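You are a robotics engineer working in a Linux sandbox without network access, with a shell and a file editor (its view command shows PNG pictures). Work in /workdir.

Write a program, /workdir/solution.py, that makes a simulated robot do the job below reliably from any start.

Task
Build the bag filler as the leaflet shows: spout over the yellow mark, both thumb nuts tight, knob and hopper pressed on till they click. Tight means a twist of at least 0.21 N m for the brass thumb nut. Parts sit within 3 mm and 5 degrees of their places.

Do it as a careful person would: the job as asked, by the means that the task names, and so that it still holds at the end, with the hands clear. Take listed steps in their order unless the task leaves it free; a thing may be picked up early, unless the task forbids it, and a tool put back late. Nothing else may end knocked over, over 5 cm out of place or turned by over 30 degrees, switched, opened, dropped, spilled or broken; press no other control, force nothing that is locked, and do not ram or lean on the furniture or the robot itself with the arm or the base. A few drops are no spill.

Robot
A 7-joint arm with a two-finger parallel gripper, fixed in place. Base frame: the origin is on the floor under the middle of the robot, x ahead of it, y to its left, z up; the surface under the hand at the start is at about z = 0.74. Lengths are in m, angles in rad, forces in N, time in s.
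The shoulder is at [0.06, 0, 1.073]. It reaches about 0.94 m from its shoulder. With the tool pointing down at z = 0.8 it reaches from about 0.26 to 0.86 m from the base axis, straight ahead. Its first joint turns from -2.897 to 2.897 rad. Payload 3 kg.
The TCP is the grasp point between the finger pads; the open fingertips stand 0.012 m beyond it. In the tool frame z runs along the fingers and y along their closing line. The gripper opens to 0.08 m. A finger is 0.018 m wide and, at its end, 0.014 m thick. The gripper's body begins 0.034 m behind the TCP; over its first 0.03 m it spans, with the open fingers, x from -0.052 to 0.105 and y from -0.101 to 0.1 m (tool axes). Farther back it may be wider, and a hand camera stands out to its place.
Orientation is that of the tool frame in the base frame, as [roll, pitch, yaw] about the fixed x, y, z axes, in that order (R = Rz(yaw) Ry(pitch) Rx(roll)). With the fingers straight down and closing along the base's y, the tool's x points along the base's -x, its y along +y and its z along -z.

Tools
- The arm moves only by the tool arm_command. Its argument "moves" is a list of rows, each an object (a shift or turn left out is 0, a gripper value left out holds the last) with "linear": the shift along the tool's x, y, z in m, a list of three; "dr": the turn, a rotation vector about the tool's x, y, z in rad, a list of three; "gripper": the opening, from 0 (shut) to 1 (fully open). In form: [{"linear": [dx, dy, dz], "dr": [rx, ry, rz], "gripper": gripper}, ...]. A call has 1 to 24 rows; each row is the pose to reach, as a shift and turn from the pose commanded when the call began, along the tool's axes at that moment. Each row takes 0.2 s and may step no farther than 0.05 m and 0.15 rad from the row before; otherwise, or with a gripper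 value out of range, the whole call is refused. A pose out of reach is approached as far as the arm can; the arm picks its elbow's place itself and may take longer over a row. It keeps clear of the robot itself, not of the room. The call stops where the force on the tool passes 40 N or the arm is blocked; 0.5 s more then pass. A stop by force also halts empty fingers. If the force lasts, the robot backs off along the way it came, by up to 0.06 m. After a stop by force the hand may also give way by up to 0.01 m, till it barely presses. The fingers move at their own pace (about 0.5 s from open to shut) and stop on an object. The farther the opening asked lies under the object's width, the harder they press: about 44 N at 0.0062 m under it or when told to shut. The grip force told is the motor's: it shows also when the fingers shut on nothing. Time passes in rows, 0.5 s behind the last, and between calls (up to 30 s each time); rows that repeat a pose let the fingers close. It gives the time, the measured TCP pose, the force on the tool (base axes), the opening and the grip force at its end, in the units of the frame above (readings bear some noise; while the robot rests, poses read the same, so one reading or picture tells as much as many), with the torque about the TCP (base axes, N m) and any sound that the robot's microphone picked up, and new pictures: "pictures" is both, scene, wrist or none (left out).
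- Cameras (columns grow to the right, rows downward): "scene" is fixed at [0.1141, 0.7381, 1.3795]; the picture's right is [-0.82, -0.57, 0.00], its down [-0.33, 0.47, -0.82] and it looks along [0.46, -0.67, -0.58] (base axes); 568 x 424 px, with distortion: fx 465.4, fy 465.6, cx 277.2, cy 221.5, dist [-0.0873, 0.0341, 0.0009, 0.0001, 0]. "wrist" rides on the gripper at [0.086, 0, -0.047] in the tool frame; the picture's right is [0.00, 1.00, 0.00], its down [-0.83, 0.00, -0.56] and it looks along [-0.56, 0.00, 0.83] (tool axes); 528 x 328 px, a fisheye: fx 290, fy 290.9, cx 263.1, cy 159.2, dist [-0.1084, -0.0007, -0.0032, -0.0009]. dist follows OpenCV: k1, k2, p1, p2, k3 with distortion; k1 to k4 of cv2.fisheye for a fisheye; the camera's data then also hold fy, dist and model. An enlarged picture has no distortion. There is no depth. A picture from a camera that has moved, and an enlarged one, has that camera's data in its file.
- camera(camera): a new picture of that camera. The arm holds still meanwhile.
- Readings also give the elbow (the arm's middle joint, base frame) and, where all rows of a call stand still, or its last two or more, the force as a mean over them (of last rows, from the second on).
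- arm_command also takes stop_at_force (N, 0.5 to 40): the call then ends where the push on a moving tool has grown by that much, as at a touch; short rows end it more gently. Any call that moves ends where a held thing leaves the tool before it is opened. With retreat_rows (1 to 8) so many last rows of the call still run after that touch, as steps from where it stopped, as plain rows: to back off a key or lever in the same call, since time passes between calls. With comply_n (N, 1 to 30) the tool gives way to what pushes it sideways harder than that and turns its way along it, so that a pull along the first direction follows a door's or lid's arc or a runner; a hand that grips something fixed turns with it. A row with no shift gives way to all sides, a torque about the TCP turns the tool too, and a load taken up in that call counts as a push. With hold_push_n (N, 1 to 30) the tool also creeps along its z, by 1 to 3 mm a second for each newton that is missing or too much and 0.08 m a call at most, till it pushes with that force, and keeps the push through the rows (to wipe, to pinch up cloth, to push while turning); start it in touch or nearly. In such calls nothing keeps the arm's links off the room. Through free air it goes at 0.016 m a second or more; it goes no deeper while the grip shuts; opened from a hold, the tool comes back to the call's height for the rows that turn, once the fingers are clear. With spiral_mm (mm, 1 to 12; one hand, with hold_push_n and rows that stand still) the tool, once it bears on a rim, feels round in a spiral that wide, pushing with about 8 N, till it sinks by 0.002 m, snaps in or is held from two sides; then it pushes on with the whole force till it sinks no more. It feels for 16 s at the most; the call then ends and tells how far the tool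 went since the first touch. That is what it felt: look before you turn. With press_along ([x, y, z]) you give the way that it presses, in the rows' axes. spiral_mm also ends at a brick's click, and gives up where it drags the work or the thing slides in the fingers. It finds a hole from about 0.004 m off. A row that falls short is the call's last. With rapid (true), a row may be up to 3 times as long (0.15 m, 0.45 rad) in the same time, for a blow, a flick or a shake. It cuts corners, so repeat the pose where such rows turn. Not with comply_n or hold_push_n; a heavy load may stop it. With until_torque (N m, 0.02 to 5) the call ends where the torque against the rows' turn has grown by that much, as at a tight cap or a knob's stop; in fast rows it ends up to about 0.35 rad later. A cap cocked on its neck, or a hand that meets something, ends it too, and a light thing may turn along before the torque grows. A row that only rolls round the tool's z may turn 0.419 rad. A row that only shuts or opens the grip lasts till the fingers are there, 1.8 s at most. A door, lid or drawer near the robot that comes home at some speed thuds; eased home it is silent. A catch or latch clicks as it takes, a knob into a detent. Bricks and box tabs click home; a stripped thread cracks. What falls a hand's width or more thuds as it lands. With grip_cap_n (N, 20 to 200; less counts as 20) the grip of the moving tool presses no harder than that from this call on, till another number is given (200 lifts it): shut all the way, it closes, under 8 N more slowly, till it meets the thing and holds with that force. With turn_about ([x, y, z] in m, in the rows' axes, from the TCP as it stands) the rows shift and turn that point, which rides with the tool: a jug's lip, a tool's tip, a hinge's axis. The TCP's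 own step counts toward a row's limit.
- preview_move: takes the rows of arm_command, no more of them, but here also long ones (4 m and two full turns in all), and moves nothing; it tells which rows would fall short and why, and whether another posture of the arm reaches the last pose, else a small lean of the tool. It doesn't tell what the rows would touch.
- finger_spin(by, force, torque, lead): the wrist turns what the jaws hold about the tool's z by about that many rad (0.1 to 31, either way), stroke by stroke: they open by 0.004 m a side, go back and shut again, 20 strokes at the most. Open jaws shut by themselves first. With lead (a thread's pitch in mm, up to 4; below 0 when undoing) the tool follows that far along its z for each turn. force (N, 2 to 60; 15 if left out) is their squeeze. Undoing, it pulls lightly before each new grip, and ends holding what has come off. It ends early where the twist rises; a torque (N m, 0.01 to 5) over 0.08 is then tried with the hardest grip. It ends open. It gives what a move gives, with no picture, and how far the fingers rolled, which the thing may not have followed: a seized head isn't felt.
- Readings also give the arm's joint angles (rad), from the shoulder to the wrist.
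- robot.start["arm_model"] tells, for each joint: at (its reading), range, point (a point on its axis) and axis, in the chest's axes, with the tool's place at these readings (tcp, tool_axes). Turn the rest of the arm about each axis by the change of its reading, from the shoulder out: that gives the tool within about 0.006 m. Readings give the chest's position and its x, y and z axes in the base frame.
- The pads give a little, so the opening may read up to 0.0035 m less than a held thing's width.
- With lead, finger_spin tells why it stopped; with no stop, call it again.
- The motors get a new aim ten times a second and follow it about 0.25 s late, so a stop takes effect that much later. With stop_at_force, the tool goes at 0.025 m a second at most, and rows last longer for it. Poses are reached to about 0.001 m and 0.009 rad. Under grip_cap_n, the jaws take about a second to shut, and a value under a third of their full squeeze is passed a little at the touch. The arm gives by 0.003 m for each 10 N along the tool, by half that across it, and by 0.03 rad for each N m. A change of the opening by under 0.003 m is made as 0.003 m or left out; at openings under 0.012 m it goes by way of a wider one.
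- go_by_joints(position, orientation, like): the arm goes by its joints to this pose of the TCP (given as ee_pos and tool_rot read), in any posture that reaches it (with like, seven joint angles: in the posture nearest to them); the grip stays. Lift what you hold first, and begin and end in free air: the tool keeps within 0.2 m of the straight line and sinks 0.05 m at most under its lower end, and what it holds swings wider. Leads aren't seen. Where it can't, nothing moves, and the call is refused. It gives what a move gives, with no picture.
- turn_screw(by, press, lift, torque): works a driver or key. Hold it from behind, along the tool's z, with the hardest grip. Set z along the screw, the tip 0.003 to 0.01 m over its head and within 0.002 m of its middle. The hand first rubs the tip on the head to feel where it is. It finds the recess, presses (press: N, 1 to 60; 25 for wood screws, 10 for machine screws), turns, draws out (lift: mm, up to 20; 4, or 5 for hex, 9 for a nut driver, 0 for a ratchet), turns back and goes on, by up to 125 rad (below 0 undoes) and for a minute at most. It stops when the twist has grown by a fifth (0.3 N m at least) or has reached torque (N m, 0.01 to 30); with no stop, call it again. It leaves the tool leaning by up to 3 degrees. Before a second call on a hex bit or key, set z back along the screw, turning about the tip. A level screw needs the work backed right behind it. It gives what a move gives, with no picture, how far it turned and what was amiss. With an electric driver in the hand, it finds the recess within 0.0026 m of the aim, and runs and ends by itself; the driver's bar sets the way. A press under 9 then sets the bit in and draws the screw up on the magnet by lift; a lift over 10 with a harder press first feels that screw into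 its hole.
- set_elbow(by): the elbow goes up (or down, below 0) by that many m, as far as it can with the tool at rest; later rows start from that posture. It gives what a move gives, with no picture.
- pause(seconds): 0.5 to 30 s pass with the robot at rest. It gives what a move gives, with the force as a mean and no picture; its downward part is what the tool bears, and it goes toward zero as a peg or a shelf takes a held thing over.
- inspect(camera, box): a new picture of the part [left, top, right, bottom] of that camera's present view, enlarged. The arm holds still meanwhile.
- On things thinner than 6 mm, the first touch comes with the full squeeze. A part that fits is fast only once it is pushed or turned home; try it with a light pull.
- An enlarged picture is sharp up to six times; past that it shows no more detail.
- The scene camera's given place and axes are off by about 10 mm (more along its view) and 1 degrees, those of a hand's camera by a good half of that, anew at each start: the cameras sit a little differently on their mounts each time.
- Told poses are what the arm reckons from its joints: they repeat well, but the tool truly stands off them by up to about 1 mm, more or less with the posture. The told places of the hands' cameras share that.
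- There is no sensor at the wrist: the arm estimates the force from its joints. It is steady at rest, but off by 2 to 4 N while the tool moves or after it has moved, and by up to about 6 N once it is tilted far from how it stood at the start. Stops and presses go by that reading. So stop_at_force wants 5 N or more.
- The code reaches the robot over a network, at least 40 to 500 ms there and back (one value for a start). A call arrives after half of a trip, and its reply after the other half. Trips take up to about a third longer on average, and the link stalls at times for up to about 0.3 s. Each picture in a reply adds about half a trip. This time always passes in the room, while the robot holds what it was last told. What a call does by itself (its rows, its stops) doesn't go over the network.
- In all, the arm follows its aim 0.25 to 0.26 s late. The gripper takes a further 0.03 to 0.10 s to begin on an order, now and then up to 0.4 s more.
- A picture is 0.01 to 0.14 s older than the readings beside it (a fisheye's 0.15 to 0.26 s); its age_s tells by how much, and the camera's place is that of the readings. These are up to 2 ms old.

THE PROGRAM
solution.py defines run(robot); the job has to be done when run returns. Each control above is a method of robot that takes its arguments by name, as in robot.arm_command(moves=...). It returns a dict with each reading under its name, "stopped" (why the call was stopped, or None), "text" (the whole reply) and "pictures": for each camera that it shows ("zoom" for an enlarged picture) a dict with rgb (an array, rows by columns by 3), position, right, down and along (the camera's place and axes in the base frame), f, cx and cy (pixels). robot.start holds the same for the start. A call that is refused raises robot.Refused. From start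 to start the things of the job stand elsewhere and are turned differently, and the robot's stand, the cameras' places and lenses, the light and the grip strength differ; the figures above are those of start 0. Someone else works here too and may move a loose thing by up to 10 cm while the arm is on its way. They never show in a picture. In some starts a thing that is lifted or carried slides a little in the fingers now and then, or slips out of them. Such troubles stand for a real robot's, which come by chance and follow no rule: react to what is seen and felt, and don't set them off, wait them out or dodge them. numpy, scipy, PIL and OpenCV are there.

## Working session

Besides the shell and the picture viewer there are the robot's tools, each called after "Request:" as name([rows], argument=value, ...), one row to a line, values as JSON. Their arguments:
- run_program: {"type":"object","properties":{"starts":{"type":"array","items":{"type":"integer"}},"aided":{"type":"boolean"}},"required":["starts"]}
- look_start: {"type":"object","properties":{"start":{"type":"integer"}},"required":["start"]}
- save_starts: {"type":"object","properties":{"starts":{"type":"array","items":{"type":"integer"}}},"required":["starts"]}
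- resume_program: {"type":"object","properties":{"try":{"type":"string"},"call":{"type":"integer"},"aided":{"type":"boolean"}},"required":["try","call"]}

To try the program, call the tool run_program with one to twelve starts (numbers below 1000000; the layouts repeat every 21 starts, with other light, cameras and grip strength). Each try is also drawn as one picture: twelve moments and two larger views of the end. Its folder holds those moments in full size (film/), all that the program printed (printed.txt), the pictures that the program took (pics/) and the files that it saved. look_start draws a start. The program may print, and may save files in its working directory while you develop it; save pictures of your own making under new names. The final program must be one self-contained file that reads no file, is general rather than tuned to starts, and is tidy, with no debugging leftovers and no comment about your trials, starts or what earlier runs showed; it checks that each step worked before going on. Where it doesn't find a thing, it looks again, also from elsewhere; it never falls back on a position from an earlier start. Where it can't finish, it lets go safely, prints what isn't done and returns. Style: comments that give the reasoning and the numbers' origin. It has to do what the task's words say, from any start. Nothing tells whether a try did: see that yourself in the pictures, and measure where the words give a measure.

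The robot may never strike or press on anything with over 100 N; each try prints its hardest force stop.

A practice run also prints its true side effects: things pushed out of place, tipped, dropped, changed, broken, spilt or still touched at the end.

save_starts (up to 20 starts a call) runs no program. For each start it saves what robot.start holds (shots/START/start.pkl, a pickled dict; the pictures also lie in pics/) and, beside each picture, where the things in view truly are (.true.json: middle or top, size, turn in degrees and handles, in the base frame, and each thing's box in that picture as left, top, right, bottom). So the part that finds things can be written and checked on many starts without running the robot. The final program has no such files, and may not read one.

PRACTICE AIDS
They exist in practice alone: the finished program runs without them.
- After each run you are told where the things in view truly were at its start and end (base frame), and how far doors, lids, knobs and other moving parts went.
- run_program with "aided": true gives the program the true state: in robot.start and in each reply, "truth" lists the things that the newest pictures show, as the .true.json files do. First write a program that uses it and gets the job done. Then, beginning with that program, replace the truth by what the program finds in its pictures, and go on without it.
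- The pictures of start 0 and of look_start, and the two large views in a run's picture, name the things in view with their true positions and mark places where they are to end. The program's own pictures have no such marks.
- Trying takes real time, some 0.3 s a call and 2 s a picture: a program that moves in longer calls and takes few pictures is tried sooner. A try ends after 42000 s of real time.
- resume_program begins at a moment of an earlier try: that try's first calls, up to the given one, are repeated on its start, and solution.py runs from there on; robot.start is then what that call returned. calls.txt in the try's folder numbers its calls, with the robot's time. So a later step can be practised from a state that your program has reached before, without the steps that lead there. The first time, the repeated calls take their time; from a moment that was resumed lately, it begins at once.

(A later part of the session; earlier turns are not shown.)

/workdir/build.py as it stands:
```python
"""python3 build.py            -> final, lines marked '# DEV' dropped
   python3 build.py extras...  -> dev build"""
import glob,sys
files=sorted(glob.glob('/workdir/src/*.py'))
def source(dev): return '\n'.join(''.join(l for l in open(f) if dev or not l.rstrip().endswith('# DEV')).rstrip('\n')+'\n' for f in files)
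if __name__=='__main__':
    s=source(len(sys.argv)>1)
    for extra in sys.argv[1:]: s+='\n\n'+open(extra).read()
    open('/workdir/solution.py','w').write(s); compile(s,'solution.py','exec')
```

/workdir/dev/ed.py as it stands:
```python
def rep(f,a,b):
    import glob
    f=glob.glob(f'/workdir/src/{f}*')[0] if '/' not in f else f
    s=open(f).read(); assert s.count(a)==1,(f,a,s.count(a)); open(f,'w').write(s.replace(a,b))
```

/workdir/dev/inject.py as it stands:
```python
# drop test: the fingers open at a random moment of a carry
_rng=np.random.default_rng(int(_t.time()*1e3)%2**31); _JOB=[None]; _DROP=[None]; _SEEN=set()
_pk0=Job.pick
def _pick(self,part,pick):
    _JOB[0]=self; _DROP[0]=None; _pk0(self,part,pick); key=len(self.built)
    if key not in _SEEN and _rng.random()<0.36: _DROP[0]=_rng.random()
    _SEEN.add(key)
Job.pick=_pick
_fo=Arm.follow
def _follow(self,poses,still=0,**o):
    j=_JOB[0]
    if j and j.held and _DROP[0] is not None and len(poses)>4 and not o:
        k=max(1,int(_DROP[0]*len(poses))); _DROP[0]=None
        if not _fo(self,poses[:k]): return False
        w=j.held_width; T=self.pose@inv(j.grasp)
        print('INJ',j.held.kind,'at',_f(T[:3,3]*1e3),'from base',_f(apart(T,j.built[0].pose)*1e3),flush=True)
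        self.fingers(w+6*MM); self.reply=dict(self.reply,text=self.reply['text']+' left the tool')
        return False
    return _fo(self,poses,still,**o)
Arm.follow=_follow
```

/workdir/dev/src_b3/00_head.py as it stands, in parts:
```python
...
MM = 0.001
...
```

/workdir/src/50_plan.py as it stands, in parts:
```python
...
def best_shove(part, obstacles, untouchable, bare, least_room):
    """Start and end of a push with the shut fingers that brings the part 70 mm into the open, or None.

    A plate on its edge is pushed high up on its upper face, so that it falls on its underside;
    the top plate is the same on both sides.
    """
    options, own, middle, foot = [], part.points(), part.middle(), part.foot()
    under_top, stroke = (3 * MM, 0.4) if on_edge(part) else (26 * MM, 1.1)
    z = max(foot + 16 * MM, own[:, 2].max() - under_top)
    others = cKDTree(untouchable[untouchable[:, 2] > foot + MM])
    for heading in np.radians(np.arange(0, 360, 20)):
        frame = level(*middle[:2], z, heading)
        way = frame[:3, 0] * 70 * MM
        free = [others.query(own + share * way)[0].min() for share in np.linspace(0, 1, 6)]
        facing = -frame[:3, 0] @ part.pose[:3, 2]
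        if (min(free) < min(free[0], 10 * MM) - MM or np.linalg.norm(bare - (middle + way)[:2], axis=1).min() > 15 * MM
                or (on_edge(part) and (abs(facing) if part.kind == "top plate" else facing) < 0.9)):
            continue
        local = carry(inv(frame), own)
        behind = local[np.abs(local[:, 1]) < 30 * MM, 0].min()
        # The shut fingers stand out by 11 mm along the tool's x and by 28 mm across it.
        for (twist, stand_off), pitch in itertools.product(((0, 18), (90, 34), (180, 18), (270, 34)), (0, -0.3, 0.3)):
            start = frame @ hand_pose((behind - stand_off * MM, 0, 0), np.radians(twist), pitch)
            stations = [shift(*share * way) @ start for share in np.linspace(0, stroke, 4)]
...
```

```bash
cat /tmp/a.txt /tmp/b.txt | cut -c1-260
```

```text
22 lon0/0d36(c3.1 [ 0.  0. 93.] a0) lon0/0d36(c3.1 [-0.  0. 93.] a0) bed20/20(c3.0 [20.  0. 16.] a0) spo30/30d13(c3.0 [ 0.  0. 46.] a0) sho0/0 sho0/0 sli10/10 top25/25(c3.7 [-65.   0.  16.] a5) nut-5/-5 nut-15/-15 kno0/0 hop0/0 lid0/0 | left 0 calls 255 sim 61
25 lon0/0d36(c3.1 [ 0. -0. 93.] a0) lon0/0d36(c3.1 [-0.  0. 93.] a0) bed20/20(c3.9 [20.  0. 16.] a0) spo-30/-30d13(c3.0 [ 0. -0. 46.] a0) sho-5/-5 sho-10/-10 ASIDE-hop[-0. -0. -0.] sli-5/-5 top0/0 nut0/0 nut-5/-5 kno0/0 hop0/0 lid0/0 | left 0 calls 269 sim 632
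27 lon-10/-10d36(c3.8 [-0.  0. 93.] a0) lon0/0d36(c3.1 [-0.  0. 93.] a0) bed0/0 spo-30/-30d13(c3.0 [ 0.  0. 46.] a0) sho0/0 sho40/40 sli5/5 top20/20 nut0/0 nut5/5 kno-5/-5 hop0/0 lid0/0 | left 0 calls 256 sim 616 gap 0.0029 long sleeve carry 197 [ 13  12  32 1
33 lon-15/-15d35(c4.2 [ 0.  0. 93.] a0) lon0/0d36(c3.1 [ 0.  0. 93.] a0) bed5/5 spo-30/-30d13(c3.0 [ 0. -0. 46.] a0) sho-30/-30 sho-10/-10 sli10/10 top0/0 nut-5/-5 nut-5/-5 kno-5/-5 hop0/0 lid0/0 | left 0 calls 252 sim 593 gap 0.0026 long sleeve carry 180 [ 11
33 long sleeve 90 r0.75 b0.17 A-lon(90>0+0 p-15/75) PLAN0/0 ok gap 0.003 cpu 12
35 bed 90 r0.77 b0.16 T:grip the bed T:grip the bed T:grip the bed there is no way to grip the bed gap 0.1897 cpu 6
23 spout 82 r0.61 b0.08 ROUGH p-15 w49 T:o be gripped A-spo(82>0+30 p-7/46) PLAN-30/-30 ok gap 0.0057 cpu 34
37 spout 180 r0.58 b0.12 A-spo(180>82+20 p-25/53) A-spo(82>0+0 p47/-35) PLAN-30/-30 ok gap 0.0041 cpu 57
25 short sleeve 90 r0.61 b0.07 A-sho(90>90+0 p-20/10) PLAN35/-55 ok gap 0.0039 cpu 46
35 slide 90 r0.49 b0.19 A-sli(90>0+0 p-45/45) PLAN0/0 ok gap 0.0083 cpu 5
23 top plate 90 r0.72 b0.23 T:o be gripped T:o be gripped T:o be gripped the top plate lay too awkwardly to be gripped gap 0.0282 cpu 8
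25 nut 90 r0.41 b0.13 A-nut(90>90+0 p-10/-10) A-nut(90>0+20 p45/-25) PLAN0/0 ok gap 0.0037 cpu 12
37 nut 180 r0.66 b0.17 A-nut(180>90+20 p45/-25) A-nut(90>0+20 p45/-25) PLAN0/0 ok gap 0.0036 cpu 58
28 knob 78 r0.61 b0.17 A-kno(78>78+0 p27/27) A-kno(78>0+10 p43/-25) PLAN0/0 ok gap 0.0058 cpu 12
39 hopper 63 r0.61 b0.18 T:o be gripped T:o be gripped T:o be gripped the hopper lay too awkwardly to be gripped gap 0.008 cpu 19
37 hopper 180 r0.57 b0.15 A-hop(180>63+10 p-50/57) A-hop(63>0+0 p53/-10) PLAN0/0 ok gap 0.0046 cpu 50
27 long sleeve 90 r0.74 b0.16 A-spo(0>0+0 p0/-0) A-sho(0>0+0 p-0/-0) A-lon(90>0+0 p-20/70) PLAN0/0 ok gap 0.003 cpu 24
25 bed 90 r0.64 b0.17 T:grip the bed T:grip the bed T:grip the bed there is no way to grip the bed gap 0.2236 cpu 5
27 spout 82 r0.67 b0.10 A-spo(82>82+0 p-23/-23) A-spo(82>0+0 p47/-35) PLAN-30/-30 ok gap 0.0065 cpu 21
33 spout 180 r0.52 b0.29 A-spo(180>82+20 p50/-28) A-spo(82>0+0 p47/-35) PLAN-30/-30 ok gap 0.0059 cpu 57
33 short sleeve 90 r0.74 b0.17 ROUGH p15 w28 T:o be gripped PLAN35/-55 ok gap 0.0102 cpu 68
31 slide 90 r0.47 b0.16 T:ip the slide T:ip the slide T:ip the slide there is no way to grip the slide gap 0.2015 cpu 10
31 top plate 90 r0.67 b0.14 T:he top plate T:he top plate T:he top plate there is no way to grip the top plate gap 0.2015 cpu 7
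37 nut 90 r0.60 b0.14 A-nut(90>0+20 p45/-25) PLAN0/0 ok gap 0.0036 cpu 8
39 nut 180 r0.64 b0.09 A-nut(180>90+30 p-20/40) A-nut(90>0+20 p45/-25) PLAN0/0 ok gap -0.0028 cpu 55
35 knob 78 r0.72 b0.10 ROUGH p-15 w34 T:o be gripped A-kno(78>0+10 p-23/45) PLAN0/0 ok gap 0.0014 cpu 16
35 hopper 63 r0.75 b0.24 T:o be gripped T:o be gripped T:o be gripped the hopper lay too awkwardly to be gripped gap 0.008 cpu 19
33 hopper 180 r0.71 b0.23 A-hop(180>63+20 p-50/47) A-hop(63>0+0 p53/-10) PLAN0/0 ok gap 0.004 cpu 62
```

```bash
cd /workdir && cat > /tmp/e3.py <<'EOF'
exec(open('/workdir/dev/ed.py').read())
rep('50','''    others = cKDTree(untouchable[untouchable[:, 2] > foot + MM])
''','''    others, table = cKDTree(untouchable[untouchable[:, 2] > foot + MM]), cv2.convexHull(np.float32(bare))
''')
rep('50','''[others.query(own + share * way)[0].min() for share in np.linspace(0, 1, 6)]''','''[others.query(own + share * way)[0].min() for share in np.linspace(0, stroke, 6)]''')
rep('50','''np.linalg.norm(bare - (middle + way)[:2], axis=1).min() > 15 * MM''','''cv2.pointPolygonTest(table, (middle + way)[:2].tolist(), False) < 0''')
EOF
python3 /tmp/e3.py; sed -i 's/^cases=.*/cases=[(i,l) for i,st in enumerate(STEPS) if i not in(1,5,9) and (len(sys.argv)<4 or st.kind in sys.argv[3:]) for l in LOOKS[st.kind].leans[1:]]/' dev/t_fall.py
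(OMP_NUM_THREADS=1 timeout 400 python3 dev/t_fall.py 6 3 bed slide "top plate" > /tmp/a.txt 2>&1 & OMP_NUM_THREADS=1 timeout 400 python3 dev/t_fall.py 7 3 bed slide "top plate" > /tmp/b.txt 2>&1; wait); cat /tmp/a.txt /tmp/b.txt | cut -c1-100
```

```text
27 bed 90 r0.74 b0.16 T:grip the bed T:grip the bed T:grip the bed there is no way to grip the bed g
28 slide 90 r0.41 b0.17 T:o be gripped T:o be gripped T:o be gripped the slide lay too awkwardly to 
35 top plate 90 r0.73 b0.21 T:o be gripped T:o be gripped T:o be gripped the top plate lay too awkwa
39 bed 90 r0.72 b0.20 T:o be gripped T:o be gripped T:o be gripped the bed lay too awkwardly to be g
27 slide 90 r0.50 b0.10 T:ip the slide T:ip the slide T:ip the slide there is no way to grip the sli
33 top plate 90 r0.72 b0.17 T:he top plate T:he top plate T:he top plate there is no way to grip the
37 bed 90 r0.65 b0.17 T:grip the bed T:grip the bed T:grip the bed there is no way to grip the bed g
31 slide 90 r0.53 b0.20 A-sli(90>0+0 p-45/45) PLAN0/0 ok gap 0.0083 cpu 5
37 top plate 90 r0.68 b0.19 T:o be gripped T:o be gripped T:o be gripped the top plate lay too awkwa
39 bed 90 r0.69 b0.15 T:grip the bed T:grip the bed T:grip the bed there is no way to grip the bed g
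31 slide 90 r0.43 b0.23 A-sli(90>0+10 p50/-30) PLAN0/0 ok gap 0.0087 cpu 6
33 top plate 90 r0.75 b0.19 T:he top plate T:he top plate T:he top plate there is no way to grip the
27 bed 90 r0.75 b0.21 T:o be gripped T:o be gripped T:o be gripped the bed lay too awkwardly to be g
31 slide 90 r0.52 b0.17 A-sli(90>0+0 p-45/45) PLAN0/0 ok gap 0.0083 cpu 5
39 top plate 90 r0.66 b0.17 T:he top plate T:he top plate T:he top plate there is no way to grip the
35 bed 90 r0.70 b0.16 T:grip the bed T:grip the bed T:grip the bed there is no way to grip the bed g
25 slide 90 r0.55 b0.18 T:o be gripped T:o be gripped T:o be gripped the slide lay too awkwardly to 
22 top plate 90 r0.75 b0.22 T:o be gripped T:o be gripped T:o be gripped the top plate lay too awkwa
```

```bash
cd /workdir && python3 build.py dev/debug.py dev/inject.py && rm -rf dev/src_b4 && cp -r src dev/src_b4
```

```text
(no output)
```

Request:
run_program(starts=[105,106,107,108,109,110,111,112,115,117,119,121], aided=true)

```text
start 105: the program ran to its end; ended at 2155 s after 1045 calls; force stops 0; side effects: none; picture: runs/019_start105/film.png
truly, at the start (base frame, m): filler base middle [0.579, 0.159, 0.827], turned -89.0 degrees; long sleeve middle [0.76, 0.245, 0.795], turned 90.0 degrees; short sleeve middle [0.801, 0.44, 0.764], turned 34.0 degrees; long sleeve middle [0.76, 0.065, 0.795], turned 90.0 degrees; short sleeve middle [0.492, 0.182, 0.753], turned 154.0 degrees; white slide bed middle [0.565, 0.345, 0.748], turned -2.0 degrees; steel spout middle [0.698, 0.0, 0.76], turned 95.0 degrees; green portion slide middle [0.543, -0.084, 0.756], turned -27.0 degrees; grey top plate middle [0.69, 0.443, 0.745], turned 11.0 degrees; green hopper lid middle [0.514, -0.261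, 0.756], turned -48.0 degrees; brass thumb nut middle [0.681, 0.197, 0.748], turned -133.0 degrees; brass thumb nut middle [0.662, -0.072, 0.748], turned -15.0 degrees; red slide knob middle [0.696, 0.094, 0.756], turned 82.0 degrees; hopper middle [0.709, -0.165, 0.779], turned -175.0 degrees
truly, at the end (base frame, m): filler base middle [0.579, 0.159, 0.827], turned -89.0 degrees; long sleeve middle [0.576, 0.259, 0.801], turned 106.0 degrees; short sleeve middle [0.576, 0.259, 0.872], turned -87.0 degrees; long sleeve middle [0.582, 0.059, 0.801], turned 91.0 degrees; short sleeve middle [0.582, 0.059, 0.872], turned -158.0 degrees; white slide bed middle [0.578, 0.159, 0.857], turned -89.0 degrees; steel spout middle [0.578, 0.199, 0.838], turned 53.0 degrees; green portion slide middle [0.561, 0.158, 0.875], turned -88.0 degrees; grey top plate middle [0.579, 0.159, 0.891], turned 92.0 degrees; green hopper lid middle [0.514, -0.261, 0.756], turned -48.0 degrees; brass thumb nut middle [0.602, 0.213, 0.762], turned 118.0 degrees; brass thumb nut middle [0.576, 0.259, 0.904], turned 108.0 degrees; red slide knob middle [0.696, 0.094, 0.756], turned 82.0 degrees; hopper middle [0.709, -0.165, 0.779], turned -175.0 degrees; leaflet middle [0.902, 0.162, 0.873], turned -90.0 degrees; peg board middle [0.76, 0.155, 0.755], turned -90.0 degrees
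Not done: nut, knob, hopper, lid. | END real 8386

start 106: the program ran to its end; ended at 2207 s after 986 calls; force stops 0; side effects: none; picture: runs/019_start106/film.png
truly, at the start (base frame, m): filler base middle [0.575, 0.255, 0.827], turned -90.0 degrees; long sleeve middle [0.746, 0.344, 0.795], turned 94.0 degrees; short sleeve middle [0.426, 0.225, 0.753], turned 65.0 degrees; long sleeve middle [0.759, 0.164, 0.795], turned 94.0 degrees; short sleeve middle [0.442, 0.285, 0.753], turned -88.0 degrees; white slide bed middle [0.605, 0.436, 0.748], turned -6.0 degrees; steel spout middle [0.68, -0.124, 0.76], turned -147.0 degrees; green portion slide middle [0.598, 0.057, 0.756], turned 179.0 degrees; grey top plate middle [0.702, 0.567, 0.745], turned -17.0 degrees; green hopper lid middle [0.462, -0.095, 0.756], turned -128.0 degrees; brass thumb nut middle [0.672, 0.275, 0.748], turned 73.0 degrees; brass thumb nut middle [0.666, 0.177, 0.748], turned -19.0 degrees; red slide knob middle [0.346, 0.15, 0.756], turned -16.0 degrees; hopper middle [0.748, 0.054, 0.779], turned 170.0 degrees; peg board middle [0.752, 0.254, 0.755], turned -86.0 degrees
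truly, at the end (base frame, m): filler base middle [0.575, 0.255, 0.827], turned -90.0 degrees; long sleeve middle [0.575, 0.156, 0.801], turned 171.0 degrees; long sleeve middle [0.575, 0.356, 0.801], turned 92.0 degrees; short sleeve middle [0.575, 0.356, 0.872], turned -30.0 degrees; white slide bed middle [0.575, 0.256, 0.857], turned -90.0 degrees; steel spout middle [0.574, 0.295, 0.837], turned -148.0 degrees; green portion slide middle [0.559, 0.256, 0.875], turned -90.0 degrees; grey top plate middle [0.574, 0.256, 0.891], turned -90.0 degrees; green hopper lid middle [0.462, -0.095, 0.756], turned -128.0 degrees; brass thumb nut middle [0.575, 0.355, 0.904], turned -47.0 degrees; brass thumb nut middle [0.575, 0.156, 0.904], turned -34.0 degrees; red slide knob middle [0.346, 0.15, 0.756], turned -16.0 degrees; hopper middle [0.366, -0.256, 0.779], turned 131.0 degrees; leaflet middle [0.913, 0.247, 0.873], turned -90.0 degrees; peg board middle [0.761, 0.255, 0.755], turned -87.0 degrees
Not done: nut, knob, hopper, lid. | END real 8369

start 107: the program ran to its end; ended at 1771 s after 825 calls; force stops 0; side effects: none; picture: runs/019_start107/film.png
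truly, at the start (base frame, m): filler base middle [0.305, 0.481, 0.827], turned -45.0 degrees; long sleeve middle [0.416, 0.701, 0.795], turned 130.0 degrees; short sleeve middle [0.444, 0.477, 0.753], turned 53.0 degrees; long sleeve middle [0.533, 0.564, 0.795], turned 130.0 degrees; short sleeve middle [0.367, 0.628, 0.753], turned 127.0 degrees; white slide bed middle [0.265, 0.687, 0.748], turned 43.0 degrees; steel spout middle [0.49, 0.435, 0.76], turned -47.0 degrees; green portion slide middle [0.538, 0.355, 0.756], turned 52.0 degrees; grey top plate middle [0.184, 0.771, 0.745], turned 65.0 degrees; green hopper lid middle [0.652, 0.273, 0.756], turned -49.0 degrees; brass thumb nut middle [0.654, 0.499, 0.748], turned 144.0 degrees; brass thumb nut middle [0.409, 0.564, 0.748], turned 139.0 degrees; red slide knob middle [0.308, 0.625, 0.756], turned 118.0 degrees; hopper middle [0.738, 0.418, 0.779], turned -172.0 degrees; peg board middle [0.475, 0.632, 0.755], turned -50.0 degrees
truly, at the end (base frame, m): filler base middle [0.304, 0.481, 0.827], turned -45.0 degrees; long sleeve middle [0.233, 0.551, 0.801], turned 145.0 degrees; short sleeve middle [0.376, 0.411, 0.872], turned -61.0 degrees; long sleeve middle [0.376, 0.411, 0.801], turned 127.0 degrees; white slide bed middle [0.305, 0.481, 0.857], turned -45.0 degrees; steel spout middle [0.276, 0.51, 0.837], turned 162.0 degrees; green portion slide middle [0.292, 0.471, 0.875], turned -45.0 degrees; grey top plate middle [0.304, 0.482, 0.891], turned 135.0 degrees; green hopper lid middle [0.305, 0.483, 0.973], turned 69.0 degrees; brass thumb nut middle [0.376, 0.411, 0.904], turned 143.0 degrees; brass thumb nut middle [0.233, 0.552, 0.904], turned 34.0 degrees; red slide knob middle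 [0.292, 0.433, 0.893], turned -60.0 degrees; hopper middle [0.304, 0.482, 0.925], turned -152.0 degrees; peg board middle [0.475, 0.632, 0.755], turned -50.0 degrees
The bag filler is built. | END real 7023

start 108: the program ran to its end; ended at 2348 s after 1066 calls; force stops 1, the hardest at 40 N; side effects: none; picture: runs/019_start108/film.png
truly, at the start (base frame, m): filler base middle [0.511, -0.157, 0.827], turned 145.0 degrees; long sleeve middle [0.756, -0.301, 0.795], turned 48.0 degrees; short sleeve middle [0.771, -0.198, 0.753], turned -102.0 degrees; long sleeve middle [0.637, -0.435, 0.795], turned 48.0 degrees; short sleeve middle [0.716, -0.33, 0.761], turned 78.0 degrees; white slide bed middle [0.658, -0.055, 0.748], turned -54.0 degrees; steel spout middle [0.538, -0.339, 0.76], turned 145.0 degrees; green portion slide middle [0.355, -0.396, 0.756], turned -52.0 degrees; grey top plate middle [0.83, -0.057, 0.745], turned -44.0 degrees; green hopper lid middle [0.189, -0.485, 0.756], turned -51.0 degrees; brass thumb nut middle [0.584, -0.389, 0.748], turned 26.0 degrees; brass thumb nut middle [0.653, -0.263, 0.748], turned 130.0 degrees; red slide knob middle [0.31, -0.539, 0.756], turned 146.0 degrees; hopper middle [0.447, -0.534, 0.779], turned 27.0 degrees; peg board middle [0.696, -0.368, 0.755], turned -132.0 degrees
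truly, at the end (base frame, m): filler base middle [0.511, -0.157, 0.827], turned 145.0 degrees; long sleeve middle [0.593, -0.215, 0.801], turned 57.0 degrees; long sleeve middle [0.43, -0.099, 0.801], turned 82.0 degrees; white slide bed middle [0.512, -0.157, 0.857], turned 145.0 degrees; steel spout middle [0.545, -0.18, 0.837], turned 175.0 degrees; green portion slide middle [0.523, -0.145, 0.875], turned 145.0 degrees; grey top plate middle [0.512, -0.157, 0.891], turned -35.0 degrees; green hopper lid middle [0.512, -0.158, 0.973], turned 4.0 degrees; brass thumb nut middle [0.43, -0.099, 0.904], turned 21.0 degrees; brass thumb nut middle [0.593, -0.214, 0.904], turned -36.0 degrees; red slide knob middle [0.517, -0.108, 0.893], turned -114.0 degrees; hopper middle [0.512, -0.157, 0.925], turned 50.0 degrees
The bag filler is built. | END real 8496

start 109: the program ran to its end; ended at 2480 s after 1199 calls; force stops 1, the hardest at 40 N; side effects: filler lid was dropped, not set down; filler bed was dropped, not set down; filler nut1 was dropped, not set down; filler long1 was dropped, not set down; picture: runs/019_start109/film.png
truly, at the start (base frame, m): filler base middle [0.575, 0.155, 0.827], turned -90.0 degrees; long sleeve middle [0.76, 0.241, 0.795], turned 88.0 degrees; short sleeve middle [0.664, 0.2, 0.753], turned 109.0 degrees; long sleeve middle [0.753, 0.061, 0.795], turned 88.0 degrees; short sleeve middle [0.671, 0.26, 0.753], turned 15.0 degrees; white slide bed middle [0.598, 0.343, 0.748], turned -4.0 degrees; steel spout middle [0.684, -0.205, 0.76], turned -21.0 degrees; green portion slide middle [0.605, -0.028, 0.756], turned -3.0 degrees; grey top plate middle [0.649, 0.45, 0.745], turned 2.0 degrees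; green hopper lid middle [0.41, -0.109, 0.756], turned -105.0 degrees; brass thumb nut middle [0.689, 0.059, 0.748], turned -34.0 degrees; brass thumb nut middle [0.418, 0.144, 0.748], turned -100.0 degrees; red slide knob middle [0.74, -0.183, 0.756], turned 180.0 degrees; hopper middle [0.742, -0.059, 0.779], turned 88.0 degrees; peg board middle [0.756, 0.151, 0.755], turned -92.0 degrees
truly, at the end (base frame, m): filler base middle [0.574, 0.155, 0.827], turned -90.0 degrees; long sleeve middle [0.573, 0.255, 0.801], turned 99.0 degrees; long sleeve middle [0.574, 0.055, 0.801], turned -35.0 degrees; white slide bed middle [0.574, 0.155, 0.857], turned -90.0 degrees; steel spout middle [0.574, 0.195, 0.837], turned 90.0 degrees; green portion slide middle [0.558, 0.156, 0.875], turned -90.0 degrees; grey top plate middle [0.574, 0.155, 0.891], turned 90.0 degrees; green hopper lid middle [0.575, 0.155, 0.973], turned -89.0 degrees; brass thumb nut middle [0.574, 0.055, 0.904], turned -175.0 degrees; brass thumb nut middle [0.574, 0.255, 0.904], turned -94.0 degrees; red slide knob middle [0.531, 0.13, 0.893], turned 151.0 degrees; hopper middle [0.574, 0.155, 0.925], turned -31.0 degrees; peg board middle [0.757, 0.156, 0.755], turned -92.0 degrees; leaflet middle [0.909, 0.186, 0.873], turned -90.0 degrees
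The bag filler is built. | END real 9858

start 110: the program ran to its end; ended at 2282 s after 1047 calls; force stops 0; side effects: none; picture: runs/019_start110/film.png
truly, at the start (base frame, m): filler base middle [0.573, 0.205, 0.827], turned -89.0 degrees; long sleeve middle [0.745, 0.29, 0.795], turned 89.0 degrees; short sleeve middle [0.58, 0.468, 0.749], turned 149.0 degrees; long sleeve middle [0.743, 0.11, 0.795], turned 89.0 degrees; short sleeve middle [0.762, 0.374, 0.753], turned 36.0 degrees; white slide bed middle [0.581, 0.382, 0.748], turned -1.0 degrees; steel spout middle [0.739, -0.013, 0.76], turned -9.0 degrees; green portion slide middle [0.616, -0.034, 0.756], turned 9.0 degrees; grey top plate middle [0.574, 0.517, 0.745], turned -17.0 degrees; green hopper lid middle [0.403, -0.014, 0.756], turned 79.0 degrees; brass thumb nut middle [0.682, 0.092, 0.748], turned -18.0 degrees; brass thumb nut middle [0.668, 0.264, 0.748], turned 110.0 degrees; red slide knob middle [0.468, 0.148, 0.756], turned -1.0 degrees; hopper middle [0.762, -0.164, 0.779], turned -160.0 degrees; grinding cone middle [0.655, -0.255, 0.783], turned -90.0 degrees; wooden mill drawer middle [0.596, -0.355, 0.762], turned -90.0 degrees
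truly, at the end (base frame, m): filler base middle [0.572, 0.205, 0.827], turned -89.0 degrees; long sleeve middle [0.571, 0.305, 0.801], turned 100.0 degrees; long sleeve middle [0.572, 0.105, 0.801], turned 83.0 degrees; short sleeve middle [0.57, 0.305, 0.872], turned 73.0 degrees; white slide bed middle [0.571, 0.205, 0.857], turned -89.0 degrees; steel spout middle [0.571, 0.245, 0.837], turned -59.0 degrees; green portion slide middle [0.555, 0.206, 0.875], turned -89.0 degrees; grey top plate middle [0.572, 0.205, 0.891], turned -89.0 degrees; green hopper lid middle [0.284, 0.286, 0.756], turned -89.0 degrees; brass thumb nut middle [0.573, 0.105, 0.904], turned -151.0 degrees; brass thumb nut middle [0.571, 0.305, 0.904], turned -8.0 degrees; red slide knob middle [0.528, 0.18, 0.893], turned -15.0 degrees; hopper middle [0.572, 0.205, 0.925], turned -115.0 degrees; peg board middle [0.744, 0.2, 0.755], turned -91.0 degrees; leaflet middle [0.9, 0.202, 0.873], turned -90.0 degrees
Not done: lid. | END real 8463

start 111: the program ran to its end; ended at 1635 s after 669 calls; force stops 1, the hardest at 40 N; side effects: none; picture: runs/019_start111/film.png
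truly, at the start (base frame, m): filler base middle [0.575, 0.305, 0.827], turned -90.0 degrees; long sleeve middle [0.77, 0.42, 0.795], turned 91.0 degrees; short sleeve middle [0.635, 0.665, 0.753], turned -2.0 degrees; long sleeve middle [0.774, 0.24, 0.795], turned 91.0 degrees; short sleeve middle [0.705, 0.185, 0.753], turned -179.0 degrees; white slide bed middle [0.606, 0.523, 0.748], turned -8.0 degrees; steel spout middle [0.681, 0.292, 0.76], turned -127.0 degrees; green portion slide middle [0.525, 0.093, 0.756], turned 4.0 degrees; grey top plate middle [0.679, 0.619, 0.745], turned 4.0 degrees; green hopper lid middle [0.54, -0.067, 0.756], turned -129.0 degrees; brass thumb nut middle [0.441, 0.312, 0.748], turned 70.0 degrees; brass thumb nut middle [0.71, 0.132, 0.748], turned -128.0 degrees; red slide knob middle [0.477, 0.425, 0.756], turned -147.0 degrees; hopper middle [0.772, 0.015, 0.779], turned 10.0 degrees
truly, at the end (base frame, m): filler base middle [0.575, 0.305, 0.827], turned -90.0 degrees; long sleeve middle [0.575, 0.404, 0.801], turned 145.0 degrees; long sleeve middle [0.575, 0.205, 0.801], turned 105.0 degrees; white slide bed middle [0.575, 0.306, 0.857], turned -90.0 degrees; steel spout middle [0.575, 0.346, 0.837], turned -120.0 degrees; green portion slide middle [0.559, 0.307, 0.875], turned -90.0 degrees; grey top plate middle [0.574, 0.305, 0.891], turned -90.0 degrees; green hopper lid middle [0.575, 0.305, 0.973], turned -85.0 degrees; brass thumb nut middle [0.575, 0.405, 0.904], turned 162.0 degrees; brass thumb nut middle [0.575, 0.205, 0.904], turned 5.0 degrees; red slide knob middle [0.532, 0.281, 0.893], turned -145.0 degrees; hopper middle [0.574, 0.305, 0.925], turned 41.0 degrees; peg board middle [0.772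, 0.33, 0.755], turned -89.0 degrees; leaflet middle [0.912, 0.318, 0.873], turned -90.0 degrees
The bag filler is built. | END real 6527

start 112: the program ran to its end; ended at 2248 s after 1059 calls; force stops 0; side effects: filler nut0 was dropped, not set down; filler slide was dropped, not set down; filler hopper was dropped, not set down; picture: runs/019_start112/film.png
truly, at the start (base frame, m): filler base middle [0.574, 0.105, 0.827], turned -92.0 degrees; long sleeve middle [0.751, 0.184, 0.795], turned 98.0 degrees; short sleeve middle [0.629, 0.432, 0.764], turned -71.0 degrees; long sleeve middle [0.777, 0.006, 0.795], turned 98.0 degrees; short sleeve middle [0.467, 0.016, 0.753], turned 18.0 degrees; white slide bed middle [0.553, 0.308, 0.748], turned 174.0 degrees; steel spout middle [0.671, 0.004, 0.76], turned 110.0 degrees; green portion slide middle [0.527, -0.085, 0.756], turned 3.0 degrees; grey top plate middle [0.61, 0.416, 0.745], turned 8.0 degrees; green hopper lid middle [0.516, -0.225, 0.756], turned 12.0 degrees; brass thumb nut middle [0.743, 0.33, 0.748], turned -13.0 degrees; brass thumb nut middle [0.692, 0.203, 0.748], turned -176.0 degrees; red slide knob middle [0.756, -0.084, 0.756], turned 156.0 degrees; hopper middle [0.739, -0.21, 0.779], turned -45.0 degrees; peg board middle [0.764, 0.095, 0.755], turned -82.0 degrees; leaflet middle [0.917, 0.072, 0.873], turned -90.0 degrees
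truly, at the end (base frame, m): filler base middle [0.573, 0.105, 0.827], turned -92.0 degrees; long sleeve middle [0.577, 0.204, 0.801], turned 103.0 degrees; short sleeve middle [0.577, 0.204, 0.872], turned 137.0 degrees; long sleeve middle [0.571, 0.004, 0.801], turned 173.0 degrees; white slide bed middle [0.574, 0.104, 0.857], turned -92.0 degrees; steel spout middle [0.575, 0.144, 0.837], turned 58.0 degrees; green portion slide middle [0.558, 0.106, 0.875], turned -92.0 degrees; grey top plate middle [0.573, 0.105, 0.891], turned 89.0 degrees; green hopper lid middle [0.573, 0.104, 0.973], turned 55.0 degrees; brass thumb nut middle [0.57, 0.005, 0.904], turned 168.0 degrees; brass thumb nut middle [0.577, 0.205, 0.904], turned 49.0 degrees; red slide knob middle [0.53, 0.081, 0.893], turned 109.0 degrees; hopper middle [0.573, 0.105, 0.925], turned -96.0 degrees; peg board middle [0.766, 0.111, 0.755], turned -82.0 degrees
The bag filler is built. | END real 8560

start 115: the program ran to its end; ended at 2159 s after 969 calls; force stops 0; side effects: none; picture: runs/019_start115/film.png
truly, at the start (base frame, m): filler base middle [0.575, 0.205, 0.827], turned -90.0 degrees; long sleeve middle [0.761, 0.249, 0.795], turned 89.0 degrees; short sleeve middle [0.759, 0.466, 0.749], turned -173.0 degrees; long sleeve middle [0.758, 0.069, 0.795], turned 89.0 degrees; short sleeve middle [0.473, 0.136, 0.753], turned 154.0 degrees; white slide bed middle [0.585, 0.432, 0.748], turned 0.0 degrees; steel spout middle [0.655, 0.025, 0.76], turned 90.0 degrees; green portion slide middle [0.529, -0.026, 0.756], turned 4.0 degrees; grey top plate middle [0.698, 0.517, 0.745], turned -4.0 degrees; green hopper lid middle [0.494, -0.183, 0.756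], turned 129.0 degrees; brass thumb nut middle [0.699, 0.279, 0.748], turned -103.0 degrees; brass thumb nut middle [0.667, 0.134, 0.748], turned 156.0 degrees; red slide knob middle [0.681, -0.147, 0.756], turned -102.0 degrees; hopper middle [0.79, -0.119, 0.779], turned -176.0 degrees
truly, at the end (base frame, m): filler base middle [0.574, 0.205, 0.827], turned -90.0 degrees; long sleeve middle [0.574, 0.306, 0.801], turned 74.0 degrees; short sleeve middle [0.574, 0.105, 0.872], turned 156.0 degrees; long sleeve middle [0.575, 0.106, 0.801], turned 103.0 degrees; short sleeve middle [0.574, 0.305, 0.872], turned -130.0 degrees; white slide bed middle [0.574, 0.205, 0.857], turned -90.0 degrees; steel spout middle [0.574, 0.245, 0.837], turned 90.0 degrees; green portion slide middle [0.558, 0.206, 0.875], turned -90.0 degrees; grey top plate middle [0.575, 0.206, 0.891], turned -90.0 degrees; green hopper lid middle [0.494, -0.183, 0.756], turned 129.0 degrees; brass thumb nut middle [0.574, 0.305, 0.904], turned 122.0 degrees; brass thumb nut middle [0.574, 0.105, 0.904], turned 18.0 degrees; red slide knob middle [0.531, 0.18, 0.893], turned -147.0 degrees; hopper middle [0.637, 0.158, 0.782], turned -104.0 degrees; peg board middle [0.759, 0.159, 0.755], turned -91.0 degrees; leaflet middle [0.905, 0.225, 0.873], turned -89.0 degrees
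Not done: hopper, lid. | END real 8607

start 117: the program ran to its end; ended at 893 s after 453 calls; force stops 0; side effects: none; picture: runs/019_start117/film.png
truly, at the start (base frame, m): filler base middle [0.575, 0.305, 0.827], turned -90.0 degrees; long sleeve middle [0.776, 0.458, 0.795], turned 85.0 degrees; short sleeve middle [0.761, 0.422, 0.761], turned 12.0 degrees; long sleeve middle [0.759, 0.279, 0.795], turned 85.0 degrees; short sleeve middle [0.656, 0.637, 0.763], turned 176.0 degrees; white slide bed middle [0.498, 0.499, 0.748], turned 12.0 degrees; steel spout middle [0.631, -0.014, 0.76], turned 103.0 degrees; green portion slide middle [0.614, 0.111, 0.756], turned 180.0 degrees; grey top plate middle [0.584, 0.612, 0.745], turned 6.0 degrees; green hopper lid middle [0.417, 0.05, 0.756], turned -86.0 degrees; brass thumb nut middle [0.699, 0.437, 0.748], turned -148.0 degrees; brass thumb nut middle [0.683, 0.336, 0.748], turned 38.0 degrees; red slide knob middle [0.456, 0.241, 0.756], turned -179.0 degrees; hopper middle [0.852, 0.025, 0.779], turned 109.0 degrees; peg board middle [0.768, 0.369, 0.755], turned -95.0 degrees
truly, at the end (base frame, m): filler base middle [0.575, 0.305, 0.827], turned -90.0 degrees; long sleeve middle [0.575, 0.405, 0.801], turned 52.0 degrees; short sleeve middle [0.575, 0.405, 0.873], turned 101.0 degrees; long sleeve middle [0.575, 0.206, 0.802], turned 53.0 degrees; short sleeve middle [0.654, 0.549, 0.749], turned 62.0 degrees; white slide bed middle [0.574, 0.306, 0.857], turned -90.0 degrees; steel spout middle [0.574, 0.346, 0.837], turned 90.0 degrees; green portion slide middle [0.614, 0.111, 0.756], turned 180.0 degrees; grey top plate middle [0.584, 0.612, 0.745], turned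 6.0 degrees; green hopper lid middle [0.417, 0.05, 0.756], turned -86.0 degrees; brass thumb nut middle [0.699, 0.437, 0.748], turned -148.0 degrees; brass thumb nut middle [0.683, 0.336, 0.748], turned 38.0 degrees; red slide knob middle [0.456, 0.241, 0.756], turned -179.0 degrees; hopper middle [0.852, 0.025, 0.779], turned 109.0 degrees
The hand could not be put out of the way: it found no way there; nothi | Not done: short sleeve, slide, top plate, nut, nut, knob, hopper, lid. | END real 2992

start 119: the program ran to its end; ended at 2128 s after 1021 calls; force stops 0; side effects: none; picture: runs/019_start119/film.png
truly, at the start (base frame, m): filler base middle [0.398, 0.559, 0.827], turned -44.0 degrees; long sleeve middle [0.445, 0.737, 0.795], turned 141.0 degrees; short sleeve middle [0.175, 0.757, 0.764], turned 4.0 degrees; long sleeve middle [0.585, 0.624, 0.795], turned 141.0 degrees; short sleeve middle [0.658, 0.521, 0.753], turned 63.0 degrees; white slide bed middle [0.305, 0.74, 0.748], turned 49.0 degrees; steel spout middle [0.579, 0.473, 0.76], turned -171.0 degrees; green portion slide middle [0.441, 0.31, 0.756], turned -15.0 degrees; grey top plate middle [0.207, 0.759, 0.745], turned 46.0 degrees; green hopper lid middle [0.661, 0.257, 0.756], turned 128.0 degrees; brass thumb nut middle [0.349, 0.421, 0.748], turned 67.0 degrees; brass thumb nut middle [0.413, 0.668, 0.748], turned 144.0 degrees; red slide knob middle [0.514, 0.566, 0.756], turned -49.0 degrees; hopper middle [0.763, 0.476, 0.779], turned 63.0 degrees
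truly, at the end (base frame, m): filler base middle [0.397, 0.559, 0.827], turned -44.0 degrees; long sleeve middle [0.326, 0.628, 0.801], turned 158.0 degrees; long sleeve middle [0.47, 0.49, 0.801], turned 172.0 degrees; short sleeve middle [0.47, 0.49, 0.872], turned 139.0 degrees; white slide bed middle [0.397, 0.559, 0.857], turned -44.0 degrees; green portion slide middle [0.386, 0.547, 0.875], turned -44.0 degrees; grey top plate middle [0.398, 0.559, 0.891], turned 137.0 degrees; green hopper lid middle [0.661, 0.257, 0.756], turned 128.0 degrees; brass thumb nut middle [0.325, 0.628, 0.904], turned 99.0 degrees; brass thumb nut middle [0.386, 0.664, 0.755], turned 136.0 degrees; red slide knob middle [0.514, 0.566, 0.756], turned -49.0 degrees; hopper middle [0.763, 0.476, 0.779], turned 63.0 degrees; peg board middle [0.515, 0.681, 0.755], turned -39.0 degrees; leaflet middle [0.63, 0.782, 0.873], turned -46.0 degrees
Not done: nut, knob, hopper, lid. | END real 8349

start 121: the program ran to its end; ended at 1748 s after 776 calls; force stops 0; side effects: none; picture: runs/019_start121/film.png
truly, at the start (base frame, m): filler base middle [0.238, 0.475, 0.827], turned -122.0 degrees; long sleeve middle [0.41, 0.75, 0.795], turned 135.0 degrees; short sleeve middle [0.483, 0.593, 0.753], turned -159.0 degrees; long sleeve middle [0.536, 0.622, 0.795], turned 135.0 degrees; short sleeve middle [0.51, 0.376, 0.753], turned -31.0 degrees; white slide bed middle [0.254, 0.752, 0.748], turned -131.0 degrees; steel spout middle [0.497, 0.525, 0.76], turned 119.0 degrees; green portion slide middle [0.396, 0.423, 0.756], turned 39.0 degrees; grey top plate middle [0.199, 0.827, 0.745], turned 47.0 degrees; green hopper lid middle [0.439, 0.268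, 0.756], turned -96.0 degrees; brass thumb nut middle [0.273, 0.675, 0.748], turned 48.0 degrees; brass thumb nut middle [0.433, 0.613, 0.748], turned 150.0 degrees; red slide knob middle [0.34, 0.71, 0.756], turned 117.0 degrees; hopper middle [0.587, 0.471, 0.779], turned 111.0 degrees
truly, at the end (base frame, m): filler base middle [0.238, 0.475, 0.827], turned -122.0 degrees; long sleeve middle [0.291, 0.559, 0.801], turned 171.0 degrees; short sleeve middle [0.291, 0.56, 0.872], turned -127.0 degrees; long sleeve middle [0.185, 0.389, 0.801], turned 143.0 degrees; short sleeve middle [0.184, 0.39, 0.872], turned -1.0 degrees; white slide bed middle [0.238, 0.474, 0.857], turned -122.0 degrees; steel spout middle [0.259, 0.508, 0.837], turned 178.0 degrees; green portion slide middle [0.223, 0.481, 0.875], turned -122.0 degrees; grey top plate middle [0.238, 0.475, 0.891], turned -122.0 degrees; green hopper lid middle [0.439, 0.268, 0.756], turned -96.0 degrees; brass thumb nut middle [0.291, 0.56, 0.904], turned 95.0 degrees; brass thumb nut middle [0.236, 0.475, 0.893], turned -25.0 degrees; red slide knob middle [0.34, 0.71, 0.756], turned 117.0 degrees; hopper middle [0.587, 0.471, 0.779], turned 111.0 degrees; peg board middle [0.473, 0.687, 0.755], turned -46.0 degrees; leaflet middle [0.575, 0.794, 0.873], turned -45.0 degrees
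Not done: nut, knob, hopper, lid. | END real 6681
```

```bash
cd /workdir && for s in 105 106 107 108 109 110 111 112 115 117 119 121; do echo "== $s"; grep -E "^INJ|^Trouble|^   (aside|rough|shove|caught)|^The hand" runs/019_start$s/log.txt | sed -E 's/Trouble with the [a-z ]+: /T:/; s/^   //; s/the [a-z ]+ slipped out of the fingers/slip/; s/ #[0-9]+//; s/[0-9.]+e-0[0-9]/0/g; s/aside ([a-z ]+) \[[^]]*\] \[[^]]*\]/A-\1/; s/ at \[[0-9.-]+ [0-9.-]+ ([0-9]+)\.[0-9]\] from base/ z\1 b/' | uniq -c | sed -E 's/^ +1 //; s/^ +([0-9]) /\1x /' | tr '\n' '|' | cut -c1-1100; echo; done
```

```text
== 105
INJ bed z804 b 185|T:slip.|INJ short sleeve z793 b 357|T:slip.|INJ slide z847 b 230|T:slip.|T:the slide is not where it was seen.|INJ nut z935 b 88.6|T:slip.|2x T:there is no way to grip the nut.|8x T:no nut is to be seen.|

== 106
INJ long sleeve z898 b 112|T:slip.|T:no long sleeve is to be seen.|A-long sleeve 90 0 0 5.5|A-long sleeve 5.92 0 0 0.00569|INJ spout z851 b 261|T:slip.|A-slide 0 0 0 2.44|A-hopper 0 0 0 0.000463|A-spout 82 82 0 4.26|A-spout 82 0 30 4.4|INJ nut z935 b 97.3|T:slip.|T:the fingers did not get round the nut.|caught [4.1 -2.0 -3.9 67.8 112.8 0.0] 0.347|T:the nut is not on its seat.|3x T:no nut is to be seen.|T:there is no way to grip the nut.|T:no nut is to be seen.|

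== 107
INJ spout z811 b 191|T:slip.|A-slide 0 0 0 0.171|T:slip.|A-spout 82 82 0 5.46|A-spout 82 0 30 5.27|T:the short sleeve is not where it was seen.|INJ nut z812 b 134|2x T:slip.|

== 108
INJ long sleeve z878 b 29.2|T:slip.|INJ bed z785 b 178|T:slip.|T:the fingers did not get round the short sleeve.|INJ short sleeve z816 b 251|T:slip.|T:the arm was stopped on its way.|INJ slide z786 b 268|T:slip.|INJ top plate z878 b 196|T:slip.|INJ nut z921 b 159|T:slip.|INJ knob z798 b 214|T:slip.|

== 109
INJ long sleeve z931 b 102|T:slip.|INJ bed z993 b 135|T:slip.|INJ spout z905 b 114|T:slip.|A-spout 82 82 0 6.14|T:the fingers did not get round the spout.|rough -7.02e-15 45.2 2.38|T:the spout lay too awkwardly to be gripped.|A-spout 82 0 0 2.42|A-short sleeve 0 0 0 3.12|A-hopper 0 0 0 0.000151|INJ hopper z786 b 543|2x T:slip.|T:the nut is not where it was seen.|T:slip.|A-nut 90 0 20 5.37|A-hopper 63 63 0 7.42|A-hopper 62.1 0 0 0.505|INJ lid z992 b 92.6|T:slip.|

== 110
T:the bed is not where it was seen.|INJ bed z891 b 179|T:slip.|INJ short sleeve z893 b 193|T:slip.|INJ short sleeve z952 b 101|T:slip.|INJ lid z990 b 69.1|T:slip.|2x T:what the fingers felt was not the lid.|5x T:no lid is to be seen.|

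== 111
INJ bed z932 b 123|T:slip.|INJ short sleeve z911 b 64.4|T:slip.|A-short sleeve 90 90 0 2.31|INJ short sleeve z798 b 289|T:slip.|

== 112
INJ long sleeve z851 b 120|T:slip.|A-spout 0 0 0 0|A-long sleeve 90 90 0 3.16|A-long sleeve 89.6 0 0 3.31|T:slip.|T:no long sleeve is to be seen.|A-long sleeve 90 0 0 3.26|INJ short sleeve z878 b 179|T:slip.|A-slide 0 0 0 0.534|T:slip.|INJ slide z954 b 64.7|T:slip.|A-slide 6.83 0 0 0.136|INJ nut z917 b 77.1|T:slip.|INJ hopper z931 b 192|T:slip.|

== 115
T:slip.|A-top plate 0 0 0 0.958|A-short sleeve 90 90 0 1.74|INJ nut z867 b 133|T:slip.|INJ hopper z932 b 60.9|T:slip.|2x T:no hopper is to be seen.|A-hopper 79.9 0 0 2.19|T:the arm was stopped on its way.|T:no hopper is to be seen.|A-hopper 80 0 0 2.2|T:the arm was stopped on its way.|T:no hopper is to be seen.|A-hopper 79.7 0 0 2.16|T:the arm was stopped on its way.|

== 117
INJ long sleeve z937 b 122|T:slip.|INJ long sleeve z895 b 95.2|T:slip.|A-long sleeve 90 0 0 4.77|T:slip.|INJ short sleeve z860 b 296|T:slip.|8x T:it found no way there; nothing moved.|The hand could not be put out of the way: it found no way there; nothing moved.|

== 119
INJ long sleeve z787 b 184|T:slip.|A-short sleeve 0 0 0 0.0332|A-top plate 0 0 0 0.475|INJ spout z810 b 198|T:slip.|A-spout 82 82 0 5.49|A-spout 82 0 0 2.39|INJ top plate z785 b 226|T:slip.|INJ nut z922 b 99.9|T:slip.|T:there is no way to grip the nut.|T:no nut is to be seen.|T:there is no way to grip the nut.|6x T:no nut is to be seen.|

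== 121
T:the short sleeve is not where it was seen.|INJ short sleeve z788 b 246|T:slip.|INJ nut z933 b 16.3|T:slip.|3x T:there is no way to grip the nut.|T:no nut is to be seen.|3x T:there is no way to grip the nut.|
```

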